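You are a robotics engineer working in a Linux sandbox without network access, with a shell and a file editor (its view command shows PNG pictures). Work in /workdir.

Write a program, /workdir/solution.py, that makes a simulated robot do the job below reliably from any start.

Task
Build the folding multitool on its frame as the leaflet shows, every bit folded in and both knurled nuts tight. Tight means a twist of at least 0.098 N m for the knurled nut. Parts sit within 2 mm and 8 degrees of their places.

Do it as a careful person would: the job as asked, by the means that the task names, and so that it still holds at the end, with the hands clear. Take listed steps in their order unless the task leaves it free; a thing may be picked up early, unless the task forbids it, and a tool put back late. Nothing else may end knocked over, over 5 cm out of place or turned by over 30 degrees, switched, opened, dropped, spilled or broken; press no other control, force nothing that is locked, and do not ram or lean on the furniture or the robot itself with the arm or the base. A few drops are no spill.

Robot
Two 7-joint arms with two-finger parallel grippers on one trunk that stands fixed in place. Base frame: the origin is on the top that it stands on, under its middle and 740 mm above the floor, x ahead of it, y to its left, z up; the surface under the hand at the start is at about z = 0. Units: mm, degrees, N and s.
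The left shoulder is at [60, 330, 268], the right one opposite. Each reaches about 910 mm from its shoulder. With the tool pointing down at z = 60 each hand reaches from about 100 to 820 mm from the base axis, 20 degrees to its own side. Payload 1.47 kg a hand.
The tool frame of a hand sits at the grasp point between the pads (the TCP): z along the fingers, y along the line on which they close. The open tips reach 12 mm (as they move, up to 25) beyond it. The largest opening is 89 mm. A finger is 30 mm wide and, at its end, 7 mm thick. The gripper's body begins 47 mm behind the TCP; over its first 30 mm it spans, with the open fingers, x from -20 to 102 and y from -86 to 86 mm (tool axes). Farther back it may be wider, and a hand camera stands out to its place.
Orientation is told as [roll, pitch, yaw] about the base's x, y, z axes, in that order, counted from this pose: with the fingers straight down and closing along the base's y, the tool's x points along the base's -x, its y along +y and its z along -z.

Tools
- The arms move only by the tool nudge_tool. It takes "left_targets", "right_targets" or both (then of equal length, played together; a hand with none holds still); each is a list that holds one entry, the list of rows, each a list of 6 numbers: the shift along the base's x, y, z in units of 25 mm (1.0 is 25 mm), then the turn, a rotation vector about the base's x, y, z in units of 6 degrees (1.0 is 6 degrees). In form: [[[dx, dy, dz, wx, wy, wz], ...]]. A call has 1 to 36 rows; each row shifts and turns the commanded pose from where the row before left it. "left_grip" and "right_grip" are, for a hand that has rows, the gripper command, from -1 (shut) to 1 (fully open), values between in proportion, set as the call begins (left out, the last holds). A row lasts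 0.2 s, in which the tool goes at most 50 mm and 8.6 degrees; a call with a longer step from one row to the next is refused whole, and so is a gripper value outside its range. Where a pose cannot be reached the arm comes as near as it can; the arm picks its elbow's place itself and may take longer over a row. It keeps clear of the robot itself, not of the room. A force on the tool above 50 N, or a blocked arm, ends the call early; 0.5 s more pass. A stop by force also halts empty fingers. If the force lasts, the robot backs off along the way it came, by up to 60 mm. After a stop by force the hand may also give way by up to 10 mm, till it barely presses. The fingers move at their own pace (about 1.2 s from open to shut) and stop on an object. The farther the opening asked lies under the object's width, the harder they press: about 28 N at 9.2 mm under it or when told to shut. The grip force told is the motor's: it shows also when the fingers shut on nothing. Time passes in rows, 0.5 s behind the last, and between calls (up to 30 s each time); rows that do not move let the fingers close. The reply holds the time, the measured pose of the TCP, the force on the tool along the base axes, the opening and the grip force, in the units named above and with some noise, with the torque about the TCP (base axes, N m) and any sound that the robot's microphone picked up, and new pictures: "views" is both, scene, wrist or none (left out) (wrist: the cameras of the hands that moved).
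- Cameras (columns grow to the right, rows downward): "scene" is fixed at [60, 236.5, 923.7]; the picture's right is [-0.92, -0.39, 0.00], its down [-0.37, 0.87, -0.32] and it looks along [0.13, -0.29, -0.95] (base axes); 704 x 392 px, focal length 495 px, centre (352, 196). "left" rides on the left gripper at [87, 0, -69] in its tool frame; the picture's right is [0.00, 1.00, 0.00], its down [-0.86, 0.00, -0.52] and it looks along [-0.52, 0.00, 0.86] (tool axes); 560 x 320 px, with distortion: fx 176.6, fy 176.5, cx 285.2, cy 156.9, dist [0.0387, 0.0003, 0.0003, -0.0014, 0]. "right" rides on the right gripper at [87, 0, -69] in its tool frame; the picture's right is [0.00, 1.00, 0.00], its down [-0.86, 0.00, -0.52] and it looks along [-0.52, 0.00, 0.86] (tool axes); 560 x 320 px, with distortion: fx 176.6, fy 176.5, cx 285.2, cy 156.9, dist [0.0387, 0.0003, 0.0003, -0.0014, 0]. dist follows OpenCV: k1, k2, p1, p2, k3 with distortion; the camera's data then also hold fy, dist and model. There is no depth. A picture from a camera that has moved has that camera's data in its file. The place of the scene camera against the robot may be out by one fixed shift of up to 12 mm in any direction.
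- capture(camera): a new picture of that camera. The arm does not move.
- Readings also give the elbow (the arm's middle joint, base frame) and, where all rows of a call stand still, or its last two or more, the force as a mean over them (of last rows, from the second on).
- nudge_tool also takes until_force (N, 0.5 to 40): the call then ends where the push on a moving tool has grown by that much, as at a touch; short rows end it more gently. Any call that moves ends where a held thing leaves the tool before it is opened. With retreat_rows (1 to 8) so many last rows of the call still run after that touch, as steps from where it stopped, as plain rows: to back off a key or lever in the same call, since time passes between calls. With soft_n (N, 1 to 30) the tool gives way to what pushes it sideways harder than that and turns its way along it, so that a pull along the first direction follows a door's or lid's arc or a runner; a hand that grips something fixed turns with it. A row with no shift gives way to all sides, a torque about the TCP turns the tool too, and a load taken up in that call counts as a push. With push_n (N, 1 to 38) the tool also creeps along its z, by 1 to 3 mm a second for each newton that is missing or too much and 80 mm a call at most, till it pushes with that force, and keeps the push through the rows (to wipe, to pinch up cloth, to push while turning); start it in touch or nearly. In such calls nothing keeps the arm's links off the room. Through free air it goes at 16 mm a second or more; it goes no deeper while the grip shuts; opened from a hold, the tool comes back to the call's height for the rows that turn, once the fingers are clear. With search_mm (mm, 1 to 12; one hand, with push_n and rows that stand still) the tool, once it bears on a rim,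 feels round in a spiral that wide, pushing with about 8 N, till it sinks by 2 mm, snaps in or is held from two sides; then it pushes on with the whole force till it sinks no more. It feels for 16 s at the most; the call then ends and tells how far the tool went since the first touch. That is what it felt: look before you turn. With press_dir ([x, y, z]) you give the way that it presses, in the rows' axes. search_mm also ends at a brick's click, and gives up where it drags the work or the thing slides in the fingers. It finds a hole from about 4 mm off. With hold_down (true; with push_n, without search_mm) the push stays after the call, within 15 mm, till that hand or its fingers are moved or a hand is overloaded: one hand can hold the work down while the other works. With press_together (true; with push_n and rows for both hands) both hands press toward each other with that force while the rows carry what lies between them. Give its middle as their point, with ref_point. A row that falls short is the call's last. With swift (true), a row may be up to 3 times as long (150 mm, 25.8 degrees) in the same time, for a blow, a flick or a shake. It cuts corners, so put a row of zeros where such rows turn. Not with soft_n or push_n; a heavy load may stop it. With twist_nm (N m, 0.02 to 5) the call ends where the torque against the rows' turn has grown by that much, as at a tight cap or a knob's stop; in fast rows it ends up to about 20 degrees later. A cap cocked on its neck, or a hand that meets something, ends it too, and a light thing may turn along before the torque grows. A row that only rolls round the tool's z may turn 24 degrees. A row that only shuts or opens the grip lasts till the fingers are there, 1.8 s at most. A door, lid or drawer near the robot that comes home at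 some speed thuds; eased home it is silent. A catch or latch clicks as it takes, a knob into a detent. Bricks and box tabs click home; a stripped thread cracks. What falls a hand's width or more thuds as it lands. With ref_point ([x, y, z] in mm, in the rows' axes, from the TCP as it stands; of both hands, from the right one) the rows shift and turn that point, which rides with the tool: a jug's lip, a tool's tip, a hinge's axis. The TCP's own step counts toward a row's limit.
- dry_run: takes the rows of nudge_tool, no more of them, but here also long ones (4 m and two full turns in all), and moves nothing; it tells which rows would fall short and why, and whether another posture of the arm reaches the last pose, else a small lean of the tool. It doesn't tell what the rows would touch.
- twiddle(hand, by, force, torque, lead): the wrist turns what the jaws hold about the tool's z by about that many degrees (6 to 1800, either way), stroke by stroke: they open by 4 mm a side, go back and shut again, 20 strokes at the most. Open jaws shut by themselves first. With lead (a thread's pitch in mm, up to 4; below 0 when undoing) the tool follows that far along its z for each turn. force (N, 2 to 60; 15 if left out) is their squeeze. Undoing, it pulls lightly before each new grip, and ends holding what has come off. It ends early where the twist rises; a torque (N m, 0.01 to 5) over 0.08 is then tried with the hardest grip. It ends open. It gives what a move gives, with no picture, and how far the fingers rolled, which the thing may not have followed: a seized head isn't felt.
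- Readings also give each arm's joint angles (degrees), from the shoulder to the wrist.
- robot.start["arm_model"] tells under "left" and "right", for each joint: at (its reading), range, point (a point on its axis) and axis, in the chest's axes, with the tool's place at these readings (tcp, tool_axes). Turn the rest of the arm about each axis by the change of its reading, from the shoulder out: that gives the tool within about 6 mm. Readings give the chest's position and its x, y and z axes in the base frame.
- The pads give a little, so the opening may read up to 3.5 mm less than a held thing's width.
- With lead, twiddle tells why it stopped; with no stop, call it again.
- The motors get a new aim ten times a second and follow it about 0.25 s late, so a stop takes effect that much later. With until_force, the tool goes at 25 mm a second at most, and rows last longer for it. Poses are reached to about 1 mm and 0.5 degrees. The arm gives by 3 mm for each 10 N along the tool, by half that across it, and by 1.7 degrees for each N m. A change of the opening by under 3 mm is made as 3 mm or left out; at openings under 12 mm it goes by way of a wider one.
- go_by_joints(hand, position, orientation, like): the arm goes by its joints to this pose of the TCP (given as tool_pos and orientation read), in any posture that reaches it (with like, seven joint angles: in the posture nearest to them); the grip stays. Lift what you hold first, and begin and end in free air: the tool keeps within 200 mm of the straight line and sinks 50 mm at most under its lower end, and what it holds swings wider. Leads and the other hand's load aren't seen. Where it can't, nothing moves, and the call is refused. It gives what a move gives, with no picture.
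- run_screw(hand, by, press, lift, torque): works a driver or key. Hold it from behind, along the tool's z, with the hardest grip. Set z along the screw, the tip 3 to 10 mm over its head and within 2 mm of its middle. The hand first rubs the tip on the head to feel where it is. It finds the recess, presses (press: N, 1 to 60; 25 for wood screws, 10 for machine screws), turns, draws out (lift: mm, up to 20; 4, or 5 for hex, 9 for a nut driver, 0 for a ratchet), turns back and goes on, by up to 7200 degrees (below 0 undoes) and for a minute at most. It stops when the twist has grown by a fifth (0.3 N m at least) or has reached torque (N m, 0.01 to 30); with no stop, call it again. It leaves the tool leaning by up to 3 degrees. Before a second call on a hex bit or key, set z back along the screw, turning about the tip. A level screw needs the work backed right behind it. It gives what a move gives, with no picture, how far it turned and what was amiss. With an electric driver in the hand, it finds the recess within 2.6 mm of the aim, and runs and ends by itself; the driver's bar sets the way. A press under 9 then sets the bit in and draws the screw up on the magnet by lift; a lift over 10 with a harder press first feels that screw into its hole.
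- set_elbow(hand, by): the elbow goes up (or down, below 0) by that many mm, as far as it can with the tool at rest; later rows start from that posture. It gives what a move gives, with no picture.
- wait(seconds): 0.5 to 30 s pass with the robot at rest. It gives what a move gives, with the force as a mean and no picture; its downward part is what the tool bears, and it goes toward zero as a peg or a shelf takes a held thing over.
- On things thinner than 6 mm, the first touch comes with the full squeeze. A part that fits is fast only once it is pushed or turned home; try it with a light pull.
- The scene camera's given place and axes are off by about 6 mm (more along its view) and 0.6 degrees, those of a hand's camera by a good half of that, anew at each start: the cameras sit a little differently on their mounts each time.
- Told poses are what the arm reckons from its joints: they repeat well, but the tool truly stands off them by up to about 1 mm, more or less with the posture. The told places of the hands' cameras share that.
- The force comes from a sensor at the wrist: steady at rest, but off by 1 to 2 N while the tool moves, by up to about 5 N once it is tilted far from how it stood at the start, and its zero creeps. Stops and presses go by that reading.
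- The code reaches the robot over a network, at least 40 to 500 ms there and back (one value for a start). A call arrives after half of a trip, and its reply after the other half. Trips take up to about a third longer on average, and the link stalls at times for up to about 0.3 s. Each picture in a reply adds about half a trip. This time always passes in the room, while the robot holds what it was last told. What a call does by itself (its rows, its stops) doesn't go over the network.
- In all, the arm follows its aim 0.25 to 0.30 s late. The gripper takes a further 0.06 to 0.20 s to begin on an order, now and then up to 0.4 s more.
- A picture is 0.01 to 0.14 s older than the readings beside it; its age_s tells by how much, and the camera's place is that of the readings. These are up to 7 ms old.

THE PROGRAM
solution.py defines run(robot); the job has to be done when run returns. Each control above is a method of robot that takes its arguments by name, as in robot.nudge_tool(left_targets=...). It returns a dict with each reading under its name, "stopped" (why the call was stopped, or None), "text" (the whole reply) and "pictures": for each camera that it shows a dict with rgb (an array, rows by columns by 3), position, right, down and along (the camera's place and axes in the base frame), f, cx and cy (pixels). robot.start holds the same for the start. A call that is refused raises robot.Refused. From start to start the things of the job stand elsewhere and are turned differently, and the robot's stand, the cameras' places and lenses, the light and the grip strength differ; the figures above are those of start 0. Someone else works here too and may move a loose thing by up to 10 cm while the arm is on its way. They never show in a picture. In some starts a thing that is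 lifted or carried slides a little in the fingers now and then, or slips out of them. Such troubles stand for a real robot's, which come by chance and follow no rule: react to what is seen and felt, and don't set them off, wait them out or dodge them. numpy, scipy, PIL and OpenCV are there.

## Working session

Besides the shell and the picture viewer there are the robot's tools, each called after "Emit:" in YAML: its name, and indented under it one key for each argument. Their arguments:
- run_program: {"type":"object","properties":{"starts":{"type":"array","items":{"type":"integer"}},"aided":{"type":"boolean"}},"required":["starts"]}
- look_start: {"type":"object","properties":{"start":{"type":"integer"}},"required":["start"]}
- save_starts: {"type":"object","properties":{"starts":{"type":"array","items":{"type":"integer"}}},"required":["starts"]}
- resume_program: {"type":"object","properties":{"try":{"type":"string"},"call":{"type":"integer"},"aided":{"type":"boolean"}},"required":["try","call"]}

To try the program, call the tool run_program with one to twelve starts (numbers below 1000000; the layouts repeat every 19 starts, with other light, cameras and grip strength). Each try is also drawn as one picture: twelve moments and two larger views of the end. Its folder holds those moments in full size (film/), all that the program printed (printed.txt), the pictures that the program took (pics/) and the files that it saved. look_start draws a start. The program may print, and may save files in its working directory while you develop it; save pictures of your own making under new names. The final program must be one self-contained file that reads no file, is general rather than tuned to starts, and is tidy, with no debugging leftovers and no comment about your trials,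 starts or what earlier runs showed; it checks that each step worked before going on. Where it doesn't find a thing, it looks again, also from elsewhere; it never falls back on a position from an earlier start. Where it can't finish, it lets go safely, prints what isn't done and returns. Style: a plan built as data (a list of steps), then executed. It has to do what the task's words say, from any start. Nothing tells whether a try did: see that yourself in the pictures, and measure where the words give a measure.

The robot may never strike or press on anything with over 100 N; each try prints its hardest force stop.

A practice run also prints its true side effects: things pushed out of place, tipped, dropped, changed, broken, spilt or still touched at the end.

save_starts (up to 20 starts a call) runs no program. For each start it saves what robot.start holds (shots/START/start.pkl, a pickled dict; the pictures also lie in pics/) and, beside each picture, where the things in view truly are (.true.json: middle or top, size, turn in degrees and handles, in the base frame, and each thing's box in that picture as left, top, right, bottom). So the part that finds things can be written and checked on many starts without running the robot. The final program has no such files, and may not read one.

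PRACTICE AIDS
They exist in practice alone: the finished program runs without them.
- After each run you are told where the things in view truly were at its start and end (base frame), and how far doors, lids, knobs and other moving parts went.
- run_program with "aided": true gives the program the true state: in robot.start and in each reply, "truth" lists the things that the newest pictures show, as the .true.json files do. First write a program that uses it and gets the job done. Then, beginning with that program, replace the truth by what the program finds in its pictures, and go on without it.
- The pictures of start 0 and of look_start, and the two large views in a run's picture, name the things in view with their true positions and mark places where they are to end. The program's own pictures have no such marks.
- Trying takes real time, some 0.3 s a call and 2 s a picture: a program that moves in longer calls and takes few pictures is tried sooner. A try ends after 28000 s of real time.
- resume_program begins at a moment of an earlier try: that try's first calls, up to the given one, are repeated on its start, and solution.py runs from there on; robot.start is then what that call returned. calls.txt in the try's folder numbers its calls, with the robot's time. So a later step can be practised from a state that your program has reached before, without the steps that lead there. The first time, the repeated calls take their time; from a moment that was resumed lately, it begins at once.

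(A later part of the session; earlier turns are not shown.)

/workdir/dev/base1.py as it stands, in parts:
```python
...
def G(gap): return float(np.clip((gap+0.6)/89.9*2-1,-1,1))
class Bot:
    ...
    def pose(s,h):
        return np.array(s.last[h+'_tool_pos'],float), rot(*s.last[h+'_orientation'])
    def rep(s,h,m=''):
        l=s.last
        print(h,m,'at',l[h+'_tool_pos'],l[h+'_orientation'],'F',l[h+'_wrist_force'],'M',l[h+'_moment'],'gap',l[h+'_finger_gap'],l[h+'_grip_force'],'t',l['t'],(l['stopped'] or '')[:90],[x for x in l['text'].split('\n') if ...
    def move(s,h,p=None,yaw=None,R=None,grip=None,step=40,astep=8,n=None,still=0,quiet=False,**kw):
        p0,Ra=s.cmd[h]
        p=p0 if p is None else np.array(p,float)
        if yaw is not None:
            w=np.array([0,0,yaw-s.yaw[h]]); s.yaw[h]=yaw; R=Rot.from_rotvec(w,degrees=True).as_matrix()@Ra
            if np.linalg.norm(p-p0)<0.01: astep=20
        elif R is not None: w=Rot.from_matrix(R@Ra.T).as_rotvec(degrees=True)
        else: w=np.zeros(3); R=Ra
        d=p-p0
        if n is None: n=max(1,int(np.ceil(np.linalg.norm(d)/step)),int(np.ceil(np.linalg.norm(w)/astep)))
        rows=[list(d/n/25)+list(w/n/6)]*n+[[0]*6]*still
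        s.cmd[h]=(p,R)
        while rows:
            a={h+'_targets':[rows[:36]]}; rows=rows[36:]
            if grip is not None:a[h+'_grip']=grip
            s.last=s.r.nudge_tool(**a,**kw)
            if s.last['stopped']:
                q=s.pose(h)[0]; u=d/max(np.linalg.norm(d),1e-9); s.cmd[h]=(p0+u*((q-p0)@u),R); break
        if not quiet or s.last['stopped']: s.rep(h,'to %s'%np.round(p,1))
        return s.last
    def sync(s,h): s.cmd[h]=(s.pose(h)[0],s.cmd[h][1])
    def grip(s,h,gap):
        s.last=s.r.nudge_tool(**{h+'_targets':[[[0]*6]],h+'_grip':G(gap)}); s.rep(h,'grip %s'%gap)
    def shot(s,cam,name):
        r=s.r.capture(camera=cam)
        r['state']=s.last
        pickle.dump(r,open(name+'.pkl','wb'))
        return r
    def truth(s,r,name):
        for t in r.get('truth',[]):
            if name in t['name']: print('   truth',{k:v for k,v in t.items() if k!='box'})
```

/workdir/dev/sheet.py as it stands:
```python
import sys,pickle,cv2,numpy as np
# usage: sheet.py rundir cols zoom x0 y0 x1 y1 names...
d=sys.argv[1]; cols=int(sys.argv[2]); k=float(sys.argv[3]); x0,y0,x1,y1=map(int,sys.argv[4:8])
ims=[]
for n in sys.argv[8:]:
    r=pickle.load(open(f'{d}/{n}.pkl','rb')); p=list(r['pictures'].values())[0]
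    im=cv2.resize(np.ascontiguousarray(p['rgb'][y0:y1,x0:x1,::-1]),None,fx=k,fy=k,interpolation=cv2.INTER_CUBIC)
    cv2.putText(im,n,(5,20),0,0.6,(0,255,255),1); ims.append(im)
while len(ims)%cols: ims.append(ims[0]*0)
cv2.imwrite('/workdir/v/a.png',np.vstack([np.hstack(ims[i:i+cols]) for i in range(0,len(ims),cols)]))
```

```bash
cd /workdir; grep -v "^left_\|^right_\|^chest" runs/004_start0/printed.txt | cut -c1-260; python3 dev/sheet.py runs/004_start0 4 2.4 215 100 355 250 s0 s1 s2 s3 s4 s5 b0 b1 b2 b3 b4 b5
```

```text
[{'name': 'blue hex bit', 'centre': [305.0, 214.0, 24.0], 'size': [67.0, 14.0, 5.0], 'yaw': -90.0, 'tilt': 0, 'foot_top_z': [21.0, 26.0]}, {'name': 'green star bit', 'centre': [250.0, 113.0, 24.0], 'size': [67.0, 14.0, 5.0], 'yaw': -90.0, 'tilt': 0, 'foot_top_
left to [300. 400. 280.] at [301.3, 399.6, 280.3] [0.2, 0.0, 0.0] F [-0.4, -0.4, 0.5] M [0.06, -0.05, 0.0] gap 24.1 0.1 t 2.9  []
right to [ 243. -115.  120.] at [242.5, -116.2, 119.6] [0.1, 0.0, -90.4] F [-0.1, -0.2, -0.3] M [0.03, 0.01, 0.02] gap 24.1 0.0 t 5.9  []
right to [ 243.  -115.    47.5] at [243.1, -115.7, 47.7] [0.0, 0.0, -90.2] F [-0.2, 0.1, 0.0] M [0.0, -0.03, -0.01] gap 24.1 0.0 t 9.5  []
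right grip 0 at [243.0, -115.7, 47.5] [0.0, 0.0, -90.2] F [-0.5, 0.2, 0.1] M [-0.02, -0.05, -0.01] gap 11.9 28.1 t 10.9  []
right to [ 243. -115.   60.] at [242.8, -116.1, 59.6] [0.0, 0.1, -90.2] F [-0.2, -0.1, -0.2] M [0.03, -0.03, -0.01] gap 11.9 27.6 t 12.6  []
right to [ 243. -115.  105.] at [242.7, -115.8, 105.0] [0.0, 0.0, -90.1] F [-0.2, -0.1, 0.0] M [0.03, -0.03, -0.01] gap 11.9 28.1 t 13.6  []
right to [260. -42. 105.] at [259.4, -43.2, 105.0] [0.0, 0.0, -90.1] F [-0.2, 0.2, 0.3] M [-0.01, -0.01, -0.01] gap 11.9 27.9 t 15.4  []
   truth {'name': 'brass spacer', 'centre': [195.0, -115.0, 24.0], 'size': [12.0, 12.0, 5.0], 'yaw': -90.0, 'tilt': 0, 'foot_top_z': [21.0, 26.0]}
   truth {'name': 'brass spacer', 'centre': [195.0, -160.0, 24.0], 'size': [12.0, 12.0, 5.0], 'yaw': -90.0, 'tilt': 0, 'foot_top_z': [21.0, 26.0]}
   truth {'name': 'brass spacer', 'centre': [195.0, -205.0, 24.0], 'size': [12.0, 12.0, 5.0], 'yaw': -90.0, 'tilt': 0, 'foot_top_z': [21.0, 26.0]}
   truth {'name': 'brass spacer', 'centre': [260.0, -43.0, 81.0], 'size': [12.0, 12.0, 5.0], 'yaw': -90.0, 'tilt': 0, 'foot_top_z': [78.0, 84.0]}
   truth {'name': 'brass spacer', 'centre': [243.0, -160.0, 24.0], 'size': [12.0, 12.0, 5.0], 'yaw': -90.0, 'tilt': 0, 'foot_top_z': [21.0, 26.0]}
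right to [260. -42.  92.] at [259.8, -42.0, 92.1] [0.0, 0.0, -90.2] F [-0.2, 0.0, 0.1] M [0.01, -0.02, 0.0] gap 11.9 27.7 t 17.2  []
right to [260.  -42.   55.5] at [259.9, -42.3, 90.9] [0.0, 0.0, -90.2] F [-0.1, -0.1, 0.1] M [0.01, -0.01, 0.0] gap 11.9 27.7 t 18.8 stopped in row 3 (right hand): the force on the tool changed by as much as was asked; the  []
   truth {'name': 'brass spacer', 'centre': [195.0, -115.0, 24.0], 'size': [12.0, 12.0, 5.0], 'yaw': -90.0, 'tilt': 0, 'foot_top_z': [21.0, 26.0]}
   truth {'name': 'brass spacer', 'centre': [195.0, -160.0, 24.0], 'size': [12.0, 12.0, 5.0], 'yaw': -90.0, 'tilt': 0, 'foot_top_z': [21.0, 26.0]}
   truth {'name': 'brass spacer', 'centre': [195.0, -205.0, 24.0], 'size': [12.0, 12.0, 5.0], 'yaw': -90.0, 'tilt': 0, 'foot_top_z': [21.0, 26.0]}
   truth {'name': 'brass spacer', 'centre': [260.0, -41.0, 67.0], 'size': [12.0, 12.0, 5.0], 'yaw': -90.0, 'tilt': 0, 'foot_top_z': [65.0, 70.0]}
   truth {'name': 'brass spacer', 'centre': [243.0, -160.0, 24.0], 'size': [12.0, 12.0, 5.0], 'yaw': -90.0, 'tilt': 0, 'foot_top_z': [21.0, 26.0]}
   truth {'name': 'multitool frame', 'centre': [260.0, -5.0, 45.0], 'size': [90.0, 16.0, 40.0], 'yaw': -90.0, 'tilt': 0, 'foot_top_z': [25.0, 65.0]}
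right to [260.  -42.   90.9] at [259.9, -42.2, 91.0] [0.0, 0.0, -90.2] F [0.0, 0.0, 0.2] M [0.01, 0.0, 0.01] gap 11.9 28.0 t 20.4  []
right grip 22 at [259.9, -42.2, 91.0] [0.0, 0.0, -90.2] F [-0.2, 0.1, 0.1] M [0.0, -0.03, 0.01] gap 22.3 0.0 t 21.5  []
t: 21.5
right joints allow a turn about the tool's z of: [210.0, -150.0]
right to [260. -42. 110.] at [260.2, -42.7, 109.8] [0.0, 0.1, -90.2] F [-0.5, 0.1, -0.3] M [0.01, -0.09, 0.0] gap 22.3 0.1 t 22.3  []
   truth {'name': 'brass spacer', 'centre': [195.0, -115.0, 24.0], 'size': [12.0, 12.0, 5.0], 'yaw': -90.0, 'tilt': 0, 'foot_top_z': [21.0, 26.0]}
   truth {'name': 'brass spacer', 'centre': [195.0, -205.0, 24.0], 'size': [12.0, 12.0, 5.0], 'yaw': -90.0, 'tilt': 0, 'foot_top_z': [21.0, 26.0]}
   truth {'name': 'brass spacer', 'centre': [260.0, -42.0, 32.0], 'size': [12.0, 12.0, 5.0], 'yaw': -81.0, 'tilt': 0, 'foot_top_z': [29.0, 34.0]}
   truth {'name': 'brass spacer', 'centre': [243.0, -160.0, 24.0], 'size': [12.0, 12.0, 5.0], 'yaw': -90.0, 'tilt': 0, 'foot_top_z': [21.0, 26.0]}
   truth {'name': 'multitool frame', 'centre': [260.0, -5.0, 45.0], 'size': [90.0, 16.0, 40.0], 'yaw': -90.0, 'tilt': 0, 'foot_top_z': [25.0, 65.0]}
right to [ 300. -400.  280.] at [299.0, -400.7, 279.7] [0.0, 0.3, -90.2] F [-0.1, 0.1, -0.2] M [-0.01, -0.03, -0.01] gap 22.3 0.1 t 25.2  []
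left to [305. 217. 150.] at [304.8, 215.7, 150.8] [-0.1, 0.1, -90.2] F [0.0, -0.2, 0.4] M [0.02, 0.01, 0.01] gap 24.1 0.0 t 33.4  []
left to [305.  217.   47.5] at [303.7, 216.4, 48.4] [-0.2, 0.1, -90.2] F [0.3, -0.1, 0.7] M [0.01, 0.05, 0.01] gap 24.1 0.0 t 38.1  []
left grip 0 at [304.1, 216.4, 48.6] [0.0, 0.1, -90.3] F [1.6, -0.1, 0.5] M [0.03, -0.03, -0.03] gap 6.8 27.9 t 39.8  []
left to [305. 217.  60.] at [304.2, 216.7, 60.8] [-0.1, 0.1, -90.2] F [0.1, 0.2, 0.2] M [-0.03, 0.02, 0.0] gap 6.8 27.6 t 41.4  []
left to [305. 217. 105.] at [304.1, 216.3, 106.5] [0.1, 0.0, -90.2] F [-0.5, 0.3, -0.1] M [-0.04, -0.07, 0.01] gap 6.8 28.0 t 42.4  []
left to [260.   9. 105.] at [259.8, 8.4, 105.9] [0.1, 0.1, -90.2] F [-0.1, 0.1, 0.5] M [-0.02, -0.01, 0.01] gap 6.8 28.1 t 45.0  []
   truth {'name': 'blue hex bit', 'centre': [260.0, 6.0, 81.0], 'size': [67.0, 14.0, 5.0], 'yaw': -90.0, 'tilt': 2, 'foot_top_z': [78.0, 84.0]}
left to [260.   9.  92.] at [259.5, 8.5, 93.1] [0.1, 0.1, -90.2] F [-0.2, -0.2, 0.6] M [0.03, -0.02, 0.01] gap 6.8 28.3 t 46.1  []
left to [260.    9.   55.5] at [259.7, 8.7, 56.7] [0.1, 0.1, -90.2] F [0.0, 0.4, 1.2] M [-0.04, -0.03, 0.01] gap 6.8 27.8 t 52.2 stopped in row 25 (left hand): the force on the tool changed by as much as was asked; the  []
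   truth {'name': 'blue hex bit', 'centre': [259.0, 6.0, 32.0], 'size': [67.0, 14.0, 5.0], 'yaw': -90.0, 'tilt': 1, 'foot_top_z': [29.0, 34.0]}
   truth {'name': 'multitool frame', 'centre': [260.0, -5.0, 45.0], 'size': [90.0, 16.0, 40.0], 'yaw': -89.0, 'tilt': 0, 'foot_top_z': [25.0, 65.0]}
left to [260.    9.   56.7] at [259.2, 8.4, 56.8] [0.2, 0.1, -90.2] F [1.3, 1.0, 0.3] M [-0.04, -0.14, -0.04] gap 6.8 27.8 t 54.6  []
left grip 18 at [259.2, 8.4, 56.7] [0.2, 0.1, -90.2] F [-0.7, 0.3, 0.2] M [-0.05, -0.1, 0.01] gap 18.0 0.1 t 55.9  []
t: 55.9
left joints allow a turn about the tool's z of: [320.0, -70.0]
left to [260.   9. 110.] at [259.7, 8.0, 110.1] [0.3, 0.0, -90.2] F [0.1, 0.7, -0.1] M [-0.1, -0.01, 0.01] gap 18.0 0.1 t 56.9  []
   truth {'name': 'blue hex bit', 'centre': [259.0, 6.0, 32.0], 'size': [67.0, 14.0, 5.0], 'yaw': -91.0, 'tilt': 0, 'foot_top_z': [29.0, 34.0]}
   truth {'name': 'multitool frame', 'centre': [260.0, -5.0, 45.0], 'size': [90.0, 16.0, 40.0], 'yaw': -89.0, 'tilt': 0, 'foot_top_z': [25.0, 65.0]}
```

View /workdir/v/a.png

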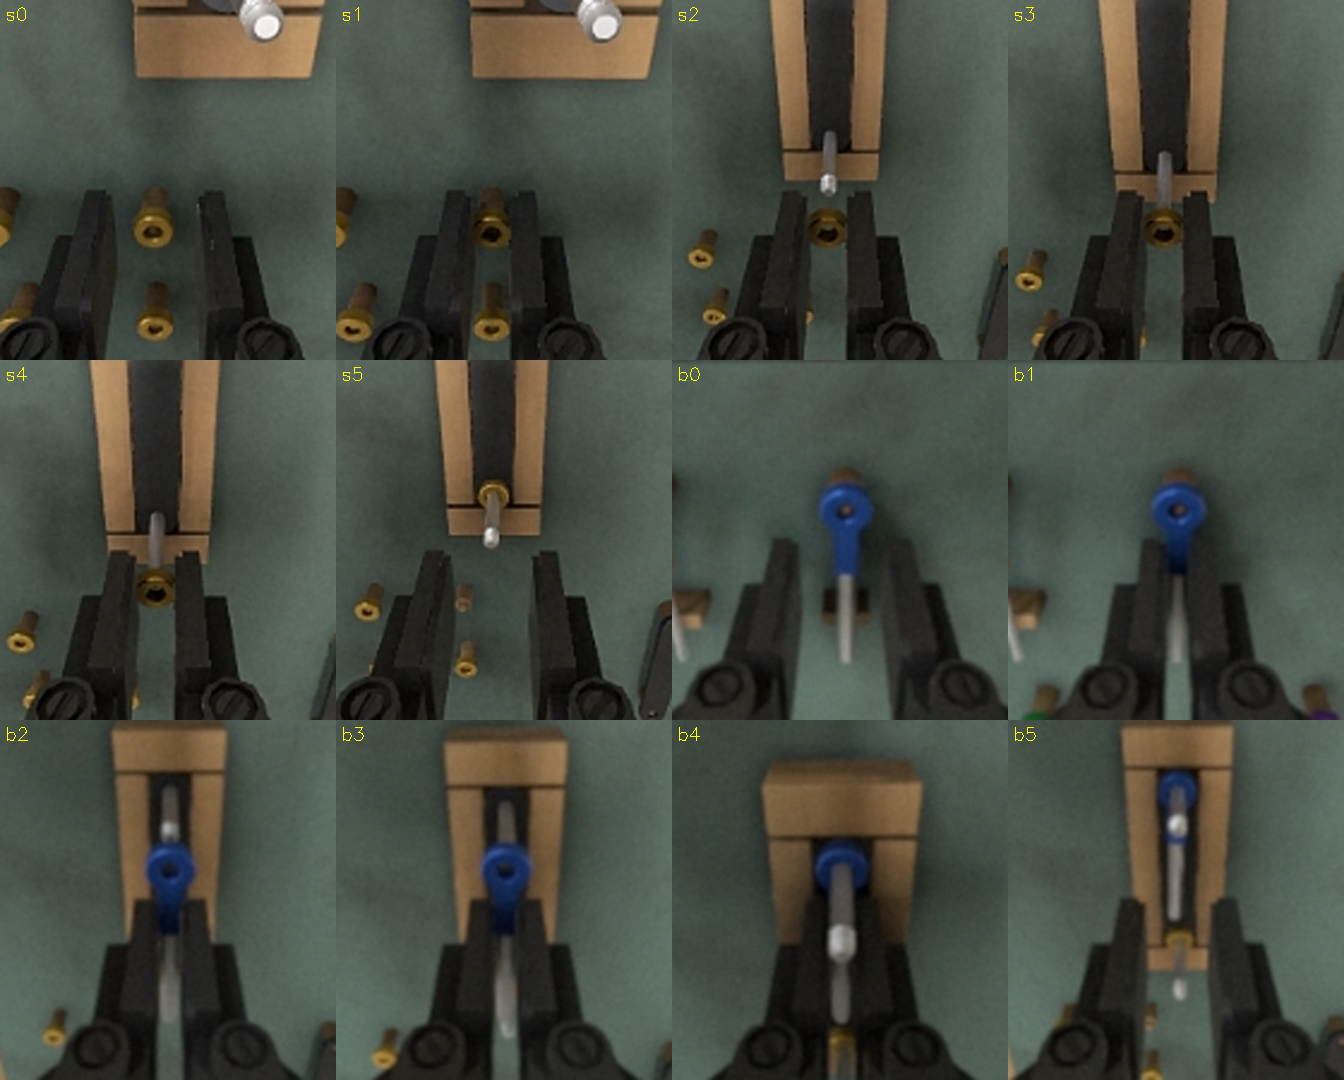

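```bash
cd /workdir; cat dev/base1.py > solution.py; cat >> solution.py <<'EOF'
TIP=25.5
def settle(b,h,p,tol=0.25):
    p=np.array(p,float)
    b.move(h,p,quiet=True)
    for i in range(4):
        e=p-b.pose(h)[0]
        if np.hypot(*e[:2])<tol: break
        c=b.cmd[h][0]+e*0.5*np.array([1,1,1]); c[2]+= (1.0 if i%2==0 else -1.0)
        b.move(h,c,quiet=True)
    b.rep(h,'settled %s'%p)
    return b.cmd[h][0].copy()
def pick(b,h,xy,yaw,zb,gap):
    b.move(h,[*xy,120],yaw=yaw,grip=G(gap),quiet=True)
    c=settle(b,h,[*xy,zb+1+TIP+1])
    b.move(h,c+[0,0,zb+1+TIP-b.pose(h)[0][2]],quiet=True)
    b.grip(h,0)
    b.move(h,b.cmd[h][0]+[0,0,10],step=4,quiet=True)
    b.move(h,[*xy,110],quiet=True)
def place(b,h,xy,yaw,zb,gap,name):
    b.move(h,[*xy,110],yaw=yaw,quiet=True)
    c=settle(b,h,[*xy,65+1+TIP+2])
    b.move(h,[*c[:2],zb+1+TIP+0.3],step=2,until_force=3)
    if b.pose(h)[0][2]>zb+1+TIP+4:
        b.shot(h,name+'_stuck')
        b.last=b.r.nudge_tool(**{h+'_targets':[[[0]*6]*3]},push_n=5,search_mm=3); b.rep(h,'search'); print(b.last['text'][:400],b.last['stopped'])
        b.sync(h)
    r=b.shot(h,name+'_down'); b.truth(r,name.split('_')[0])
    b.grip(h,gap)
    b.move(h,[*xy,110],quiet=True)
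def run(robot):
    b=Bot(robot)
    PL=(300,400,250);PR=(300,-400,250)
    b.move('left',PL,grip=G(24))
    eyes=dict(blue=(305,240),green=(250,140),red=(195,240),purple=(360,140),orange=(250,240))
    sp=[(243,-115),(243,-160),(195,-115),(195,-160),(195,-205)]
    for k,(n,e) in enumerate(eyes.items()):
        s=1 if k%2==0 else -1
        z=29+5*k
        pick(b,'right',sp[k],-90,21,24)
        place(b,'right',(260,-5-37*s),-90,z,22,f'spacer_{k}')
        b.move('right',PR,quiet=True)
        pick(b,'left',(e[0],e[1]-23),270,21,24)
        place(b,'left',(260,-5+s*14),270 if s>0 else 90,z,18,n+'_0')
        r=b.shot('left',n+'_after'); b.truth(r,'bit')
        b.move('left',PL,quiet=True)
    pick(b,'right',(355,-165),-90,21,30)
    place(b,'right',(260,-5),-90,54,28,'plate_0')
    r=b.shot('right','plate_after'); b.truth(r,'')
    pick(b,'right',(406,-182),0,9.5,30)
    h='right'
    b.move(h,[260,-42,110],yaw=-90)
    b.shot(h,'nut0')
    c=settle(b,h,[260,-42,65+1.5+TIP+2])
    print('MARK')
EOF
```

```text
(no output)
```

Emit:
run_program:
  starts: [0]
  aided: true

```text
start 0: the program ran to its end; ended at 390 s after 252 calls; force stops 1, the hardest at 50 N; side effects: tool nut is still touched; picture: runs/005_start0/film.png
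truly, at the start (base frame, mm): blue hex bit middle [305.0, 214.0, 24.0], turned -90.0 degrees; green star bit middle [250.0, 113.0, 24.0], turned -90.0 degrees; red hex bit middle [195.0, 213.0, 24.0], turned -90.0 degrees; brass spacer middle [195.0, -205.0, 24.0], turned -90.0 degrees; purple cross bit middle [360.0, 114.0, 24.0], turned -90.0 degrees; brass spacer middle [243.0, -115.0, 24.0], turned -90.0 degrees; orange hex bit middle [250.0, 213.0, 24.0], turned -90.0 degrees; brass spacer middle [243.0, -160.0, 24.0], turned -90.0 degrees; black side plate middle [355.0, -165.0, 23.0], turned -90.0 degrees; knurled nut middle [119.0, 100.0, 5.0], turned -78.0 degrees; knurled nut middle [406.0, -182.0, 14.0], turned -155.0 degrees; multitool leaflet middle [551.0, -18.0, 133.0], turned -92.0 degrees; multitool frame middle [260.0, -5.0, 45.0], turned -90.0 degrees; multitool job board middle [285.0, -5.0, 14.0], turned -90.0 degrees
truly, at the end (base frame, mm): blue hex bit middle [261.0, 5.0, 32.0], turned -88.0 degrees; brass spacer middle [259.0, -42.0, 37.0], turned -70.0 degrees; green star bit middle [216.0, 11.0, 11.0], turned 124.0 degrees; brass spacer middle [260.0, 32.0, 42.0], turned -88.0 degrees; red hex bit middle [195.0, 213.0, 24.0], turned -90.0 degrees; brass spacer middle [260.0, -42.0, 42.0], turned -97.0 degrees; purple cross bit middle [360.0, 114.0, 24.0], turned -90.0 degrees; brass spacer middle [260.0, -42.0, 32.0], turned -91.0 degrees; orange hex bit middle [247.0, 214.0, 24.0], turned -95.0 degrees; brass spacer middle [260.0, 32.0, 37.0], turned -88.0 degrees; black side plate middle [260.0, -5.0, 46.0], turned -90.0 degrees; knurled nut middle [119.0, 100.0, 5.0], turned -78.0 degrees; knurled nut middle [260.0, -41.0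, 71.0], turned 115.0 degrees; multitool frame middle [260.0, -5.0, 45.0], turned -90.0 degrees; multitool job board middle [285.0, -5.0, 14.0], turned -90.0 degrees; multitool leaflet middle [551.0, -18.0, 133.0], turned -92.0 degrees
tilt': 180, 'foot_top_z': [9.0, 14.0]}
   truth {'name': 'brass spacer', 'centre': [260.0, 32.0, 42.0], 'size': [12.0, 12.0, 5.0], 'yaw': -88.0, 'tilt': 0, 'foot_top_z': [39.0, 44.0]}
   truth {'name': 'red hex bit', 'centre': [195.0, 213.0, 24.0], 'size': [67.0, 14.0, 5.0], 'yaw': -90.0, 'tilt': 0, 'foot_top_z': [21.0, 26.0]}
   truth {'name': 'brass spacer', 'centre': [260.0, -42.0, 42.0], 'size': [12.0, 12.0, 5.0], 'yaw': -97.0, 'tilt': 0, 'foot_top_z': [39.0, 44.0]}
   truth {'name': 'purple cross bit', 'centre': [360.0, 114.0, 24.0], 'size': [67.0, 14.0, 5.0], 'yaw': -90.0, 'tilt': 0, 'foot_top_z': [21.0, 26.0]}
   truth {'name': 'brass spacer', 'centre': [260.0, -42.0, 32.0], 'size': [12.0, 12.0, 5.0], 'yaw': -91.0, 'tilt': 0, 'foot_top_z': [29.0, 34.0]}
   truth {'name': 'orange hex bit', 'centre': [247.0, 214.0, 24.0], 'size': [67.0, 14.0, 5.0], 'yaw': -95.0, 'tilt': 0, 'foot_top_z': [21.0, 26.0]}
   truth {'name': 'brass spacer', 'centre': [260.0, 32.0, 37.0], 'size': [12.0, 12.0, 5.0], 'yaw': -88.0, 'tilt': 0, 'foot_top_z': [34.0, 39.0]}
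   truth {'name': 'black side plate', 'centre': [260.0, -5.0, 46.0], 'size': [90.0, 16.0, 4.0], 'yaw': -90.0, 'tilt': 0, 'foot_top_z': [44.0, 48.0]}
   truth {'name': 'knurled nut', 'centre': [119.0, 100.0, 5.0], 'size': [16.0, 16.0, 10.0], 'yaw': -78.0, 'tilt': 0, 'foot_top_z': [0.0, 11.0]}
   truth {'name': 'knurled nut', 'centre': [406.0, -182.0, 14.0], 'size': [16.0, 16.0, 10.0], 'yaw': -155.0, 'tilt': 0, 'foot_top_z': [9.0, 20.0]}
   truth {'name': 'multitool frame', 'centre': [260.0, -5.0, 45.0], 'size': [90.0, 16.0, 40.0], 'yaw': -90.0, 'tilt': 0, 'foot_top_z': [25.0, 65.0]}
   truth {'name': 'multitool job board', 'centre': [285.0, -5.0, 14.0], 'size': [560.0, 270.0, 29.0], 'yaw': -90.0, 'tilt': 0, 'foot_top_z': [0.0, 29.0]}
   truth {'name': 'multitool leaflet', 'centre': [551.0, -18.0, 133.0], 'size': [420.0, 193.0, 265.0], 'yaw': -92.0, 'tilt': 0, 'foot_top_z': [0.0, 265.0]}
right settled [ 406. -182.   37.] at [406.1, -181.9, 36.1] [0.4, 0.1, 0.2] F [0.6, 0.6, 0.0] M [-0.05, 0.09, 0.0] gap 31.3 0.1 t 380.9  []
right grip 0 at [406.4, -182.2, 36.3] [0.2, -0.1, 0.1] F [0.6, 0.2, 0.2] M [-0.02, 0.08, 0.0] gap 15.5 28.2 t 383.1  []
right to [260. -42. 110.] at [260.8, -41.8, 108.9] [0.0, 0.1, -89.8] F [0.8, 0.6, -0.3] M [-0.07, 0.09, 0.01] gap 15.5 28.2 t 388.5  []
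right settled [260. -42.  94.] at [259.8, -42.1, 93.5] [0.2, -0.3, -89.8] F [0.3, 0.2, 0.1] M [0.0, 0.05, 0.0] gap 15.5 28.0 t 389.5  []
MARK
```

```bash
cd /workdir; grep -v "^left_\|^right_\|^chest\|truth" runs/005_start0/printed.txt | cut -c1-200; tail -2 runs/005_start0/calls.txt; ls runs/005_start0
```

```text
left to [300. 400. 250.] at [300.4, 399.0, 250.7] [0.0, 0.0, 0.0] F [0.0, -0.4, 0.4] M [0.05, -0.01, 0.0] gap 24.1 0.0 t 3.1  []
right settled [ 243.  -115.    48.5] at [242.1, -115.0, 48.6] [-0.1, 0.0, -89.8] F [0.0, 0.1, 0.0] M [0.0, 0.01, -0.01] gap 24.1 0.0 t 10.6  []
right grip 0 at [242.4, -115.1, 47.5] [-0.1, 0.0, -89.9] F [-0.2, 0.0, -0.2] M [0.02, -0.02, 0.0] gap 11.9 27.7 t 12.9  []
right settled [260.  -42.   93.5] at [260.1, -42.6, 92.6] [-0.1, 0.0, -89.8] F [-0.2, 0.0, -0.3] M [0.01, -0.03, -0.01] gap 11.9 27.9 t 20.4  []
right to [259.8 -41.8  55.8] at [260.1, -42.2, 56.1] [-0.1, 0.0, -89.8] F [-0.2, 0.0, 0.0] M [0.02, -0.03, 0.01] gap 11.9 27.1 t 24.9  []
right grip 22 at [260.2, -42.2, 56.2] [-0.1, 0.0, -89.9] F [-0.2, 0.0, 0.2] M [0.01, -0.03, 0.01] gap 22.3 0.1 t 26.1  []
left settled [305.  217.   48.5] at [305.5, 216.8, 48.3] [-0.2, 0.0, -90.2] F [-0.8, 0.1, 0.4] M [-0.01, -0.12, 0.0] gap 24.1 0.0 t 42.6  []
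left grip 0 at [305.1, 217.4, 47.1] [-0.2, 0.0, -90.1] F [-0.6, 0.1, 0.1] M [-0.01, -0.09, 0.01] gap 6.8 28.7 t 44.9  []
left settled [260.    9.   93.5] at [259.5, 9.3, 92.8] [-0.2, 0.1, -90.1] F [0.0, -0.1, 0.5] M [0.02, 0.01, 0.01] gap 6.8 27.3 t 53.2  []
left to [261.8  10.   55.8] at [260.0, 9.3, 56.5] [-0.2, 0.1, -90.1] F [-0.6, 0.1, 0.3] M [-0.02, -0.08, 0.01] gap 6.8 27.9 t 57.6  []
left grip 18 at [260.1, 8.5, 56.7] [-0.2, 0.1, -90.1] F [-0.4, 0.0, 0.2] M [0.0, -0.06, 0.01] gap 18.0 0.1 t 59.1  []
right settled [ 243.  -160.    48.5] at [243.2, -160.1, 49.2] [-0.1, 0.0, -89.9] F [-0.1, 0.1, 0.1] M [0.01, 0.0, 0.0] gap 22.3 0.0 t 69.4  []
right grip 0 at [242.9, -159.9, 47.4] [-0.2, 0.0, -89.8] F [-1.1, -0.3, 0.4] M [0.05, 0.01, -0.01] gap 11.9 28.2 t 71.7  []
right settled [260.   32.   93.5] at [260.2, 31.4, 93.1] [-0.1, -0.1, -89.8] F [-0.1, -0.2, 0.2] M [0.05, -0.03, -0.01] gap 11.9 28.1 t 81.4  []
right to [259.8  32.   60.8] at [259.8, 31.8, 62.7] [-0.1, -0.1, -89.9] F [-0.6, 0.2, 0.3] M [-0.01, -0.03, 0.0] gap 11.9 28.0 t 85.2  []
right grip 22 at [259.9, 31.8, 62.7] [-0.1, -0.1, -89.9] F [0.0, 0.1, 0.1] M [0.01, -0.01, 0.0] gap 22.3 0.1 t 86.7  []
left settled [250.  117.   48.5] at [249.6, 117.0, 47.6] [-0.1, 0.1, -90.1] F [-0.3, 0.1, 0.6] M [-0.02, -0.05, 0.01] gap 24.1 0.0 t 97.4  []
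left grip 0 at [249.7, 117.0, 47.7] [0.0, 0.1, -90.1] F [0.4, 0.0, 0.6] M [0.0, -0.01, 0.0] gap 6.8 28.4 t 99.7  []
left to [260. -19. 110.] at [254.2, 20.2, 110.5] [-0.1, -0.1, 144.4] F [-0.6, 0.1, 0.3] M [-0.01, -0.1, 0.01] gap 0.0 22.4 t 105.7 stopped in row 17 (left hand): the held thing left the tool; the comm
left settled [260.  -19.   93.5] at [259.5, -18.6, 93.7] [-0.1, -0.1, 144.4] F [-0.6, -0.2, 0.6] M [0.04, -0.09, 0.01] gap 0.0 22.7 t 110.1  []
left to [263.  -18.7  60.8] at [260.8, -19.2, 63.8] [-0.1, -0.1, 144.4] F [-0.7, -0.2, 1.3] M [0.06, -0.09, 0.01] gap 0.0 22.5 t 114.2 stopped in row 16 (left hand): the force on the tool changed by a
left grip 18 at [260.8, -19.2, 64.5] [-0.2, 0.0, 144.4] F [1.3, -0.5, 2.8] M [0.06, -0.03, 0.01] gap 17.6 0.0 t 115.8  []
right settled [ 195.  -115.    48.5] at [195.4, -115.5, 48.0] [-0.1, -0.1, -89.9] F [-0.1, 0.4, 0.4] M [-0.05, 0.0, -0.01] gap 22.3 0.0 t 127.9  []
right grip 0 at [195.0, -115.7, 47.2] [-0.2, -0.1, -89.9] F [-1.4, 0.5, 0.3] M [-0.03, 0.0, -0.01] gap 11.9 28.0 t 130.0  []
right settled [260.  -42.   93.5] at [259.9, -41.6, 93.3] [-0.1, -0.1, -89.9] F [-0.3, 0.3, 0.1] M [-0.03, -0.04, 0.0] gap 11.9 27.8 t 137.7  []
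right to [260.5 -41.8  65.8] at [259.7, -41.7, 91.1] [-0.1, -0.1, -89.9] F [-0.3, 0.3, 0.3] M [-0.03, -0.03, 0.0] gap 11.9 27.9 t 139.0 stopped in row 3 (right hand): the force on the tool changed by 
right search at [258.8, -42.3, 91.1] [0.0, 0.5, -91.0] F [0.3, 1.9, 5.5] M [-0.02, 0.05, 0.0] gap 11.9 27.9 t 156.5  []
t: 156.5
right grip 22 at [258.5, -42.8, 90.6] [-0.1, 0.4, -91.0] F [0.3, 0.3, 0.2] M [-0.03, 0.06, 0.0] gap 22.3 0.0 t 158.1  []
left settled [195.  217.   48.5] at [199.8, 229.5, 128.9] [0.0, 0.0, -49.3] F [-0.9, 0.4, 0.5] M [-0.05, -0.13, 0.01] gap 24.1 0.1 t 171.6  []
left grip 0 at [199.8, 229.5, 128.9] [0.0, 0.0, -49.3] F [-0.8, 0.5, 0.4] M [-0.07, -0.12, 0.01] gap 0.0 22.4 t 173.7  []
left settled [260.    9.   93.5] at [260.6, 11.0, 113.4] [0.0, 0.1, -49.3] F [-0.5, 0.5, 0.2] M [-0.06, -0.06, 0.01] gap 0.0 23.0 t 184.8  []
left to [247.  -25.5  65.8] at [261.2, 11.2, 388.8] [0.0, 0.0, -49.2] F [-0.6, 0.1, 0.2] M [-0.01, -0.08, 0.0] gap 0.0 22.8 t 215.0  []
left search at [261.1, 10.9, 309.0] [0.0, 0.0, -49.3] F [-0.2, 0.4, 0.2] M [-0.05, -0.03, 0.0] gap 0.0 22.4 t 227.8  []
t: 227.8
left grip 18 at [261.1, 10.9, 309.0] [0.0, 0.0, -49.3] F [-0.3, 0.4, 0.3] M [-0.04, -0.03, 0.0] gap 18.0 0.0 t 229.3  []
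right settled [ 195.  -160.    48.5] at [195.1, -159.9, 48.1] [0.1, 0.0, -90.0] F [0.1, 0.1, 0.0] M [0.0, 0.01, 0.0] gap 22.3 0.1 t 240.8  []
right grip 0 at [194.7, -159.8, 46.9] [0.1, 0.0, -90.0] F [0.1, 0.3, 0.0] M [-0.03, 0.02, 0.0] gap 11.9 27.7 t 242.9  []
right settled [260.   32.   93.5] at [260.2, 31.9, 94.1] [0.1, 0.0, -90.0] F [0.2, 0.1, -0.1] M [0.0, 0.05, -0.01] gap 11.9 28.2 t 250.6  []
right to [261.   33.4  70.8] at [259.4, 32.1, 67.9] [0.1, 0.0, -90.0] F [0.3, 0.3, -0.2] M [-0.04, 0.05, -0.01] gap 11.9 28.3 t 253.8  []
right grip 22 at [259.4, 32.1, 67.8] [0.1, 0.0, -90.0] F [0.4, 0.1, -0.1] M [-0.01, 0.07, -0.01] gap 22.3 0.1 t 255.2  []
left settled [360.  117.   48.5] at [362.4, 116.6, 50.7] [0.3, -0.3, -49.2] F [-2.8, 5.1, 27.1] M [0.26, -0.03, -0.12] gap 25.2 4.4 t 266.9  []
left to [357.7 119.3  40.4] at [362.8, 115.6, 51.2] [0.8, 0.1, -49.5] F [-1.7, 0.7, 6.1] M [0.02, -0.06, -0.03] gap 20.2 1.0 t 268.0 stopped in row 1 (left hand): the held thing left the tool; the com
left grip 0 at [362.6, 116.7, 50.3] [0.5, 0.0, -49.4] F [-0.9, 0.5, 1.6] M [-0.06, -0.06, 0.0] gap 0.0 22.0 t 269.9  []
left settled [260.  -19.   93.5] at [260.5, -18.8, 93.2] [0.5, 0.0, 130.8] F [-0.5, 0.2, 0.0] M [0.0, -0.08, 0.01] gap 0.0 21.2 t 282.5  []
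left to [254.7 -17.2  70.8] at [260.1, -19.1, 70.2] [0.5, 0.0, 130.7] F [-0.6, -0.1, 0.5] M [0.04, -0.1, 0.0] gap 0.0 21.6 t 285.6  []
left grip 18 at [260.1, -19.1, 70.3] [0.5, 0.0, 130.7] F [-0.8, 0.0, 0.3] M [0.06, -0.11, 0.0] gap 18.0 0.1 t 287.4  []
right settled [ 195.  -205.    48.5] at [194.6, -205.2, 47.2] [0.0, -0.1, -89.9] F [0.4, 0.2, 0.0] M [-0.01, 0.06, -0.02] gap 22.3 0.1 t 299.1  []
right grip 0 at [194.6, -205.0, 47.3] [0.0, -0.1, -89.9] F [0.3, 0.0, -0.1] M [0.01, 0.05, 0.0] gap 11.9 27.8 t 301.2  []
right settled [260.  -42.   93.5] at [259.5, -42.3, 93.2] [0.0, -0.1, -89.9] F [0.6, 0.3, -0.3] M [-0.04, 0.09, -0.01] gap 11.9 27.9 t 311.1  []
right to [262.5 -40.4  75.8] at [260.2, -42.1, 90.6] [0.0, -0.1, -89.9] F [0.5, 0.2, 0.0] M [-0.02, 0.06, -0.01] gap 11.9 27.8 t 312.4 stopped in row 3 (right hand): the force on the tool changed by a
right search at [260.0, -41.9, 65.5] [0.1, 0.1, -89.9] F [0.2, 0.4, 0.8] M [-0.04, 0.08, 0.0] gap 11.9 28.3 t 317.5 stopped in row 3 (right hand): it sank and bears again, or is held from two sides; t
t: 317.5
r stopped in row 3 (right hand): it sank and bears again, or is held from two sides; the commanded pose is now the measured one
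right grip 22 at [260.0, -41.9, 65.5] [0.1, 0.1, -89.9] F [0.4, 0.2, 0.0] M [-0.01, 0.07, -0.01] gap 22.3 0.0 t 318.9  []
left to [250.  217.   48.5] at [254.0, 213.1, 50.2] [0.0, 0.7, -49.6] F [-1.7, 2.3, 5.5] M [-0.04, -0.01, -0.03] gap 24.1 0.0 t 329.9 stopped in row 2 (left hand): the force on the tool passed its lim
left settled [250.  217.   48.5] at [252.3, 215.0, 50.4] [0.4, -0.1, -49.9] F [3.7, -5.4, 6.3] M [-0.09, -0.11, -0.09] gap 24.1 0.0 t 333.3  []
left grip 0 at [251.3, 215.3, 50.3] [0.4, 0.3, -50.0] F [0.1, -1.0, 18.0] M [0.11, 0.09, -0.06] gap 0.0 22.1 t 335.8  []
left to [243.6 222.3  53.6] at [247.8, 218.8, 52.2] [0.2, 0.7, -49.7] F [0.1, -0.1, 0.4] M [0.02, 0.01, 0.01] gap 0.0 22.7 t 336.9 stopped in row 3 (left hand): the held thing left the tool; the comma
left settled [260.    9.   93.5] at [260.1, 8.7, 92.6] [0.2, 0.7, -49.7] F [0.3, 0.1, 0.3] M [0.0, 0.04, 0.0] gap 0.0 22.2 t 344.8  []
left to [256.5  11.3  75.8] at [260.6, 8.6, 76.0] [0.3, 0.7, -49.7] F [-0.6, 0.1, 0.3] M [0.01, -0.09, 0.0] gap 0.0 22.7 t 347.2  []
left grip 18 at [260.7, 8.6, 76.1] [0.3, 0.7, -49.7] F [-0.5, 0.0, 0.4] M [0.02, -0.08, 0.0] gap 18.0 0.0 t 348.7  []
right settled [ 355.  -165.    48.5] at [354.5, -164.8, 48.1] [0.1, 0.1, -89.8] F [0.5, 0.2, -0.1] M [-0.02, 0.09, 0.0] gap 30.2 0.0 t 359.9  []
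right grip 0 at [354.8, -165.7, 47.2] [0.1, 0.1, -89.8] F [0.6, 0.2, 0.1] M [-0.02, 0.09, -0.01] gap 15.8 27.6 t 362.2  []
right settled [260.   -5.   93.5] at [260.1, -5.2, 94.1] [0.1, 0.1, -89.9] F [0.9, 0.1, -0.4] M [0.01, 0.13, 0.01] gap 15.8 27.9 t 367.8  []
right to [259.8  -5.   80.8] at [259.7, -5.4, 90.6] [0.1, 0.1, -89.8] F [0.7, -0.5, 0.5] M [0.03, 0.1, 0.0] gap 15.8 27.6 t 369.3 stopped in row 4 (right hand): the force on the tool changed by as muc
right search at [258.9, -6.5, 70.8] [0.2, -0.1, -89.8] F [0.6, 0.0, 0.9] M [-0.03, 0.05, 0.01] gap 15.8 27.7 t 374.1 stopped in row 3 (right hand): it sank and bears again, or is held from two sides; 
t: 374.1
right grip 28 at [258.8, -6.4, 70.7] [0.2, -0.1, -89.8] F [0.4, 0.3, 0.1] M [-0.03, 0.06, 0.02] gap 28.1 0.1 t 375.4  []
right settled [ 406. -182.   37.] at [406.1, -181.9, 36.1] [0.4, 0.1, 0.2] F [0.6, 0.6, 0.0] M [-0.05, 0.09, 0.0] gap 31.3 0.1 t 380.9  []
right grip 0 at [406.4, -182.2, 36.3] [0.2, -0.1, 0.1] F [0.6, 0.2, 0.2] M [-0.02, 0.08, 0.0] gap 15.5 28.2 t 383.1  []
right to [260. -42. 110.] at [260.8, -41.8, 108.9] [0.0, 0.1, -89.8] F [0.8, 0.6, -0.3] M [-0.07, 0.09, 0.01] gap 15.5 28.2 t 388.5  []
right settled [260. -42.  94.] at [259.8, -42.1, 93.5] [0.2, -0.3, -89.8] F [0.3, 0.2, 0.1] M [0.0, 0.05, 0.0] gap 15.5 28.0 t 389.5  []
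MARK
251 388.6 s capture
252 389.5 s nudge_tool
blue_0_down.pkl
blue_after.pkl
calls.txt
film
film.png
green_0_down.pkl
green_after.pkl
nut0.pkl
orange_0_down.pkl
orange_after.pkl
pics
plate_0_down.pkl
plate_0_stuck.pkl
plate_after.pkl
printed.txt
purple_0_down.pkl
purple_after.pkl
red_0_down.pkl
red_0_stuck.pkl
red_after.pkl
solution.py
spacer_0_down.pkl
spacer_1_down.pkl
spacer_2_down.pkl
spacer_2_stuck.pkl
spacer_3_down.pkl
spacer_4_down.pkl
spacer_4_stuck.pkl
```

```bash
cd /workdir; sed -n 56,80p runs/005_start0/calls.txt; cat dev/base1.py > solution.py; cat >> solution.py <<'EOF'
def run(robot):
    b=Bot(robot); h='left'; b.yaw[h]=270
    print(robot.start['text'])
    r=b.shot(h,'a0'); b.truth(r,'green')
    b.move(h,[260,-19,110],yaw=90)
    print(b.last['text']); print([k for k in b.last])
    r=b.shot(h,'a1'); b.truth(r,'green')
EOF
```

```text
56 78.8 s nudge_tool
57 79.7 s nudge_tool
58 80.5 s nudge_tool
59 81.4 s nudge_tool
60 85.2 s nudge_tool
61 85.3 s capture
62 86.7 s nudge_tool
63 87.7 s nudge_tool
64 90.7 s nudge_tool
65 93.0 s nudge_tool
66 94.0 s nudge_tool
67 94.9 s nudge_tool
68 95.7 s nudge_tool
69 96.5 s nudge_tool
70 97.4 s nudge_tool
71 98.2 s nudge_tool
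72 99.7 s nudge_tool
73 100.9 s nudge_tool
74 102.0 s nudge_tool
75 105.7 s nudge_tool
76 106.8 s nudge_tool
77 107.6 s nudge_tool
78 108.5 s nudge_tool
79 109.3 s nudge_tool
80 110.1 s nudge_tool
```

Emit:
resume_program:
  try: "005_start0"
  call: 74
  aided: true

```text
start 0: the program ran to its end; ended at 106 s after 3 calls; force stops 0; side effects: none; picture: runs/006_start0/film.png
truly, at the start (base frame, mm): blue hex bit middle [305.0, 214.0, 24.0], turned -90.0 degrees; green star bit middle [250.0, 113.0, 24.0], turned -90.0 degrees; red hex bit middle [195.0, 213.0, 24.0], turned -90.0 degrees; brass spacer middle [195.0, -205.0, 24.0], turned -90.0 degrees; purple cross bit middle [360.0, 114.0, 24.0], turned -90.0 degrees; brass spacer middle [243.0, -115.0, 24.0], turned -90.0 degrees; orange hex bit middle [250.0, 213.0, 24.0], turned -90.0 degrees; brass spacer middle [243.0, -160.0, 24.0], turned -90.0 degrees; black side plate middle [355.0, -165.0, 23.0], turned -90.0 degrees; knurled nut middle [119.0, 100.0, 5.0], turned -78.0 degrees; knurled nut middle [406.0, -182.0, 14.0], turned -155.0 degrees; multitool leaflet middle [551.0, -18.0, 133.0], turned -92.0 degrees; multitool frame middle [260.0, -5.0, 45.0], turned -90.0 degrees; multitool job board middle [285.0, -5.0, 14.0], turned -90.0 degrees
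truly, at the end (base frame, mm): blue hex bit middle [260.0, 5.0, 32.0], turned -91.0 degrees; brass spacer middle [195.0, -115.0, 24.0], turned -90.0 degrees; green star bit middle [284.0, 13.0, 29.0], turned -160.0 degrees; brass spacer middle [195.0, -160.0, 24.0], turned -90.0 degrees; red hex bit middle [195.0, 213.0, 24.0], turned -90.0 degrees; brass spacer middle [195.0, -205.0, 24.0], turned -90.0 degrees; purple cross bit middle [360.0, 114.0, 24.0], turned -90.0 degrees; brass spacer middle [260.0, -42.0, 32.0], turned -91.0 degrees; orange hex bit middle [250.0, 213.0, 24.0], turned -90.0 degrees; brass spacer middle [260.0, 32.0, 37.0], turned -89.0 degrees; black side plate middle [355.0, -165.0, 23.0], turned -90.0 degrees; multitool frame middle [260.0, -5.0, 45.0], turned -90.0 degrees; multitool job board middle [285.0, -5.0, 14.0], turned -90.0 degrees; multitool leaflet middle [551.0, -18.0, 133.0], turned -92.0 degrees
_wrist_force: [0.0, 0.2, -0.1]
left_moment: [-0.03, 0.0, 0.01]
left_finger_gap: 6.8
left_grip_force: 28.2
left_joint angles: [3.1, -37.3, 49.1, 160.8, 35.7, 51.6, 111.6]
left_elbow: [-92.2, 299.0, 521.9]
right_tool_pos: [299.7, -400.5, 252.0]
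right_orientation: [-0.2, 0.0, -89.8]
right_wrist_force: [0.1, 0.2, 0.2]
right_moment: [-0.02, 0.03, -0.02]
right_finger_gap: 22.3
right_grip_force: 0.1
right_joint angles: [36.7, -61.3, -36.3, 148.4, -31.2, 88.0, -71.6]
right_elbow: [-110.9, -496.1, 445.8]
left joints allow a turn about the tool's z of: [360.0, -80.0]
chest position: [0.1, -0.0, 268.1]
chest axes: [[1.0, 0.0, 0.0], [0.0, 1.0, 0.0], [0.0, 0.0, 1.0]]
   truth {'name': 'green star bit', 'centre': [247.0, 112.0, 87.0], 'size': [67.0, 14.0, 5.0], 'yaw': -90.0, 'tilt': 1, 'foot_top_z': [85.0, 90.0]}
left to [260. -19. 110.] at [256.3, 21.9, 109.4] [0.0, 0.0, 144.4] F [-0.7, 0.1, 0.2] M [0.01, -0.1, 0.0] gap 0.0 22.3 t 105.9 stopped in row 17 (left hand): the held thing left the tool; the commanded pose is now the []
t: 105.9
left_tool_pos: [256.3, 21.9, 109.4]
left_orientation: [0.0, 0.0, 144.4]
left_wrist_force: [-0.7, 0.1, 0.2]
left_moment: [0.01, -0.1, 0.0]
left_finger_gap: 0.0
left_grip_force: 22.3
left_joint angles: [18.5, -11.2, 39.6, 147.9, 10.8, 41.2, 13.8]
left_elbow: [33.0, 303.9, 563.1]
right_tool_pos: [299.7, -400.4, 252.1]
right_orientation: [-0.1, 0.0, -89.8]
right_wrist_force: [-0.2, 0.1, 0.3]
right_moment: [-0.01, -0.02, -0.02]
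right_finger_gap: 22.3
right_grip_force: 0.0
right_joint angles: [36.6, -61.3, -36.3, 148.4, -31.3, 88.0, -71.6]
right_elbow: [-111.8, -496.0, 446.0]
left joints allow a turn about the tool's z of: [190.0, -200.0]
chest position: [0.1, -0.0, 268.1]
chest axes: [[1.0, 0.0001, 0.0], [-0.0001, 1.0, 0.0], [0.0, 0.0, 1.0]]
stopped in row 17 (left hand): the held thing left the tool; the commanded pose is now the measured one
['stopped', 'text', 't', 'left_tool_pos', 'left_orientation', 'left_wrist_force', 'left_moment', 'left_finger_gap', 'left_grip_force', 'left_joint angles', 'left_elbow', 'right_tool_pos', 'right_orientation', 'right_wrist_force', 'right_moment', 'right_finger_gap', 'right_grip_force', 'right_joint angles', 'right_elbow', "left joints allow a turn about the tool's z of", 'chest position', 'chest axes', 'stopped in row 17 (left hand)', 'truth', 'pictures']
   truth {'name': 'green star bit', 'centre': [284.0, 13.0, 29.0], 'size': [67.0, 14.0, 5.0], 'yaw': -160.0, 'tilt': 132, 'foot_top_z': [7.0, 51.0]}
```

```bash
cd /workdir; ls runs; cat runs/006*/printed.txt | cut -c1-300;  python3 dev/sheet.py runs/006_start0 1 2 0 0 560 320 a0 a1
```

```text
002_start0
003_start0
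004_start0
005_start0
006_start0
t: 102.0
left_tool_pos: [247.4, 115.5, 111.2]
left_orientation: [0.0, 0.1, -90.1]
left_wrist_force: [0.0, 0.2, -0.1]
left_moment: [-0.03, 0.0, 0.01]
left_finger_gap: 6.8
left_grip_force: 28.2
left_joint angles: [3.1, -37.3, 49.1, 160.8, 35.7, 51.6, 111.6]
left_elbow: [-92.2, 299.0, 521.9]
right_tool_pos: [299.7, -400.5, 252.0]
right_orientation: [-0.2, 0.0, -89.8]
right_wrist_force: [0.1, 0.2, 0.2]
right_moment: [-0.02, 0.03, -0.02]
right_finger_gap: 22.3
right_grip_force: 0.1
right_joint angles: [36.7, -61.3, -36.3, 148.4, -31.2, 88.0, -71.6]
right_elbow: [-110.9, -496.1, 445.8]
left joints allow a turn about the tool's z of: [360.0, -80.0]
chest position: [0.1, -0.0, 268.1]
chest axes: [[1.0, 0.0, 0.0], [0.0, 1.0, 0.0], [0.0, 0.0, 1.0]]
   truth {'name': 'green star bit', 'centre': [247.0, 112.0, 87.0], 'size': [67.0, 14.0, 5.0], 'yaw': -90.0, 'tilt': 1, 'foot_top_z': [85.0, 90.0]}
left to [260. -19. 110.] at [256.3, 21.9, 109.4] [0.0, 0.0, 144.4] F [-0.7, 0.1, 0.2] M [0.01, -0.1, 0.0] gap 0.0 22.3 t 105.9 stopped in row 17 (left hand): the held thing left the tool; the commanded pose is now the []
t: 105.9
left_tool_pos: [256.3, 21.9, 109.4]
left_orientation: [0.0, 0.0, 144.4]
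left_wrist_force: [-0.7, 0.1, 0.2]
left_moment: [0.01, -0.1, 0.0]
left_finger_gap: 0.0
left_grip_force: 22.3
left_joint angles: [18.5, -11.2, 39.6, 147.9, 10.8, 41.2, 13.8]
left_elbow: [33.0, 303.9, 563.1]
right_tool_pos: [299.7, -400.4, 252.1]
right_orientation: [-0.1, 0.0, -89.8]
right_wrist_force: [-0.2, 0.1, 0.3]
right_moment: [-0.01, -0.02, -0.02]
right_finger_gap: 22.3
right_grip_force: 0.0
right_joint angles: [36.6, -61.3, -36.3, 148.4, -31.3, 88.0, -71.6]
right_elbow: [-111.8, -496.0, 446.0]
left joints allow a turn about the tool's z of: [190.0, -200.0]
chest position: [0.1, -0.0, 268.1]
chest axes: [[1.0, 0.0001, 0.0], [-0.0001, 1.0, 0.0], [0.0, 0.0, 1.0]]
stopped in row 17 (left hand): the held thing left the tool; the commanded pose is now the measured one
['stopped', 'text', 't', 'left_tool_pos', 'left_orientation', 'left_wrist_force', 'left_moment', 'left_finger_gap', 'left_grip_force', 'left_joint angles', 'left_elbow', 'right_tool_pos', 'right_orientation', 'right_wrist_force', 'right_moment', 'right_finger_gap', 'right_grip_force', 'right_joint a
   truth {'name': 'green star bit', 'centre': [284.0, 13.0, 29.0], 'size': [67.0, 14.0, 5.0], 'yaw': -160.0, 'tilt': 132, 'foot_top_z': [7.0, 51.0]}
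```

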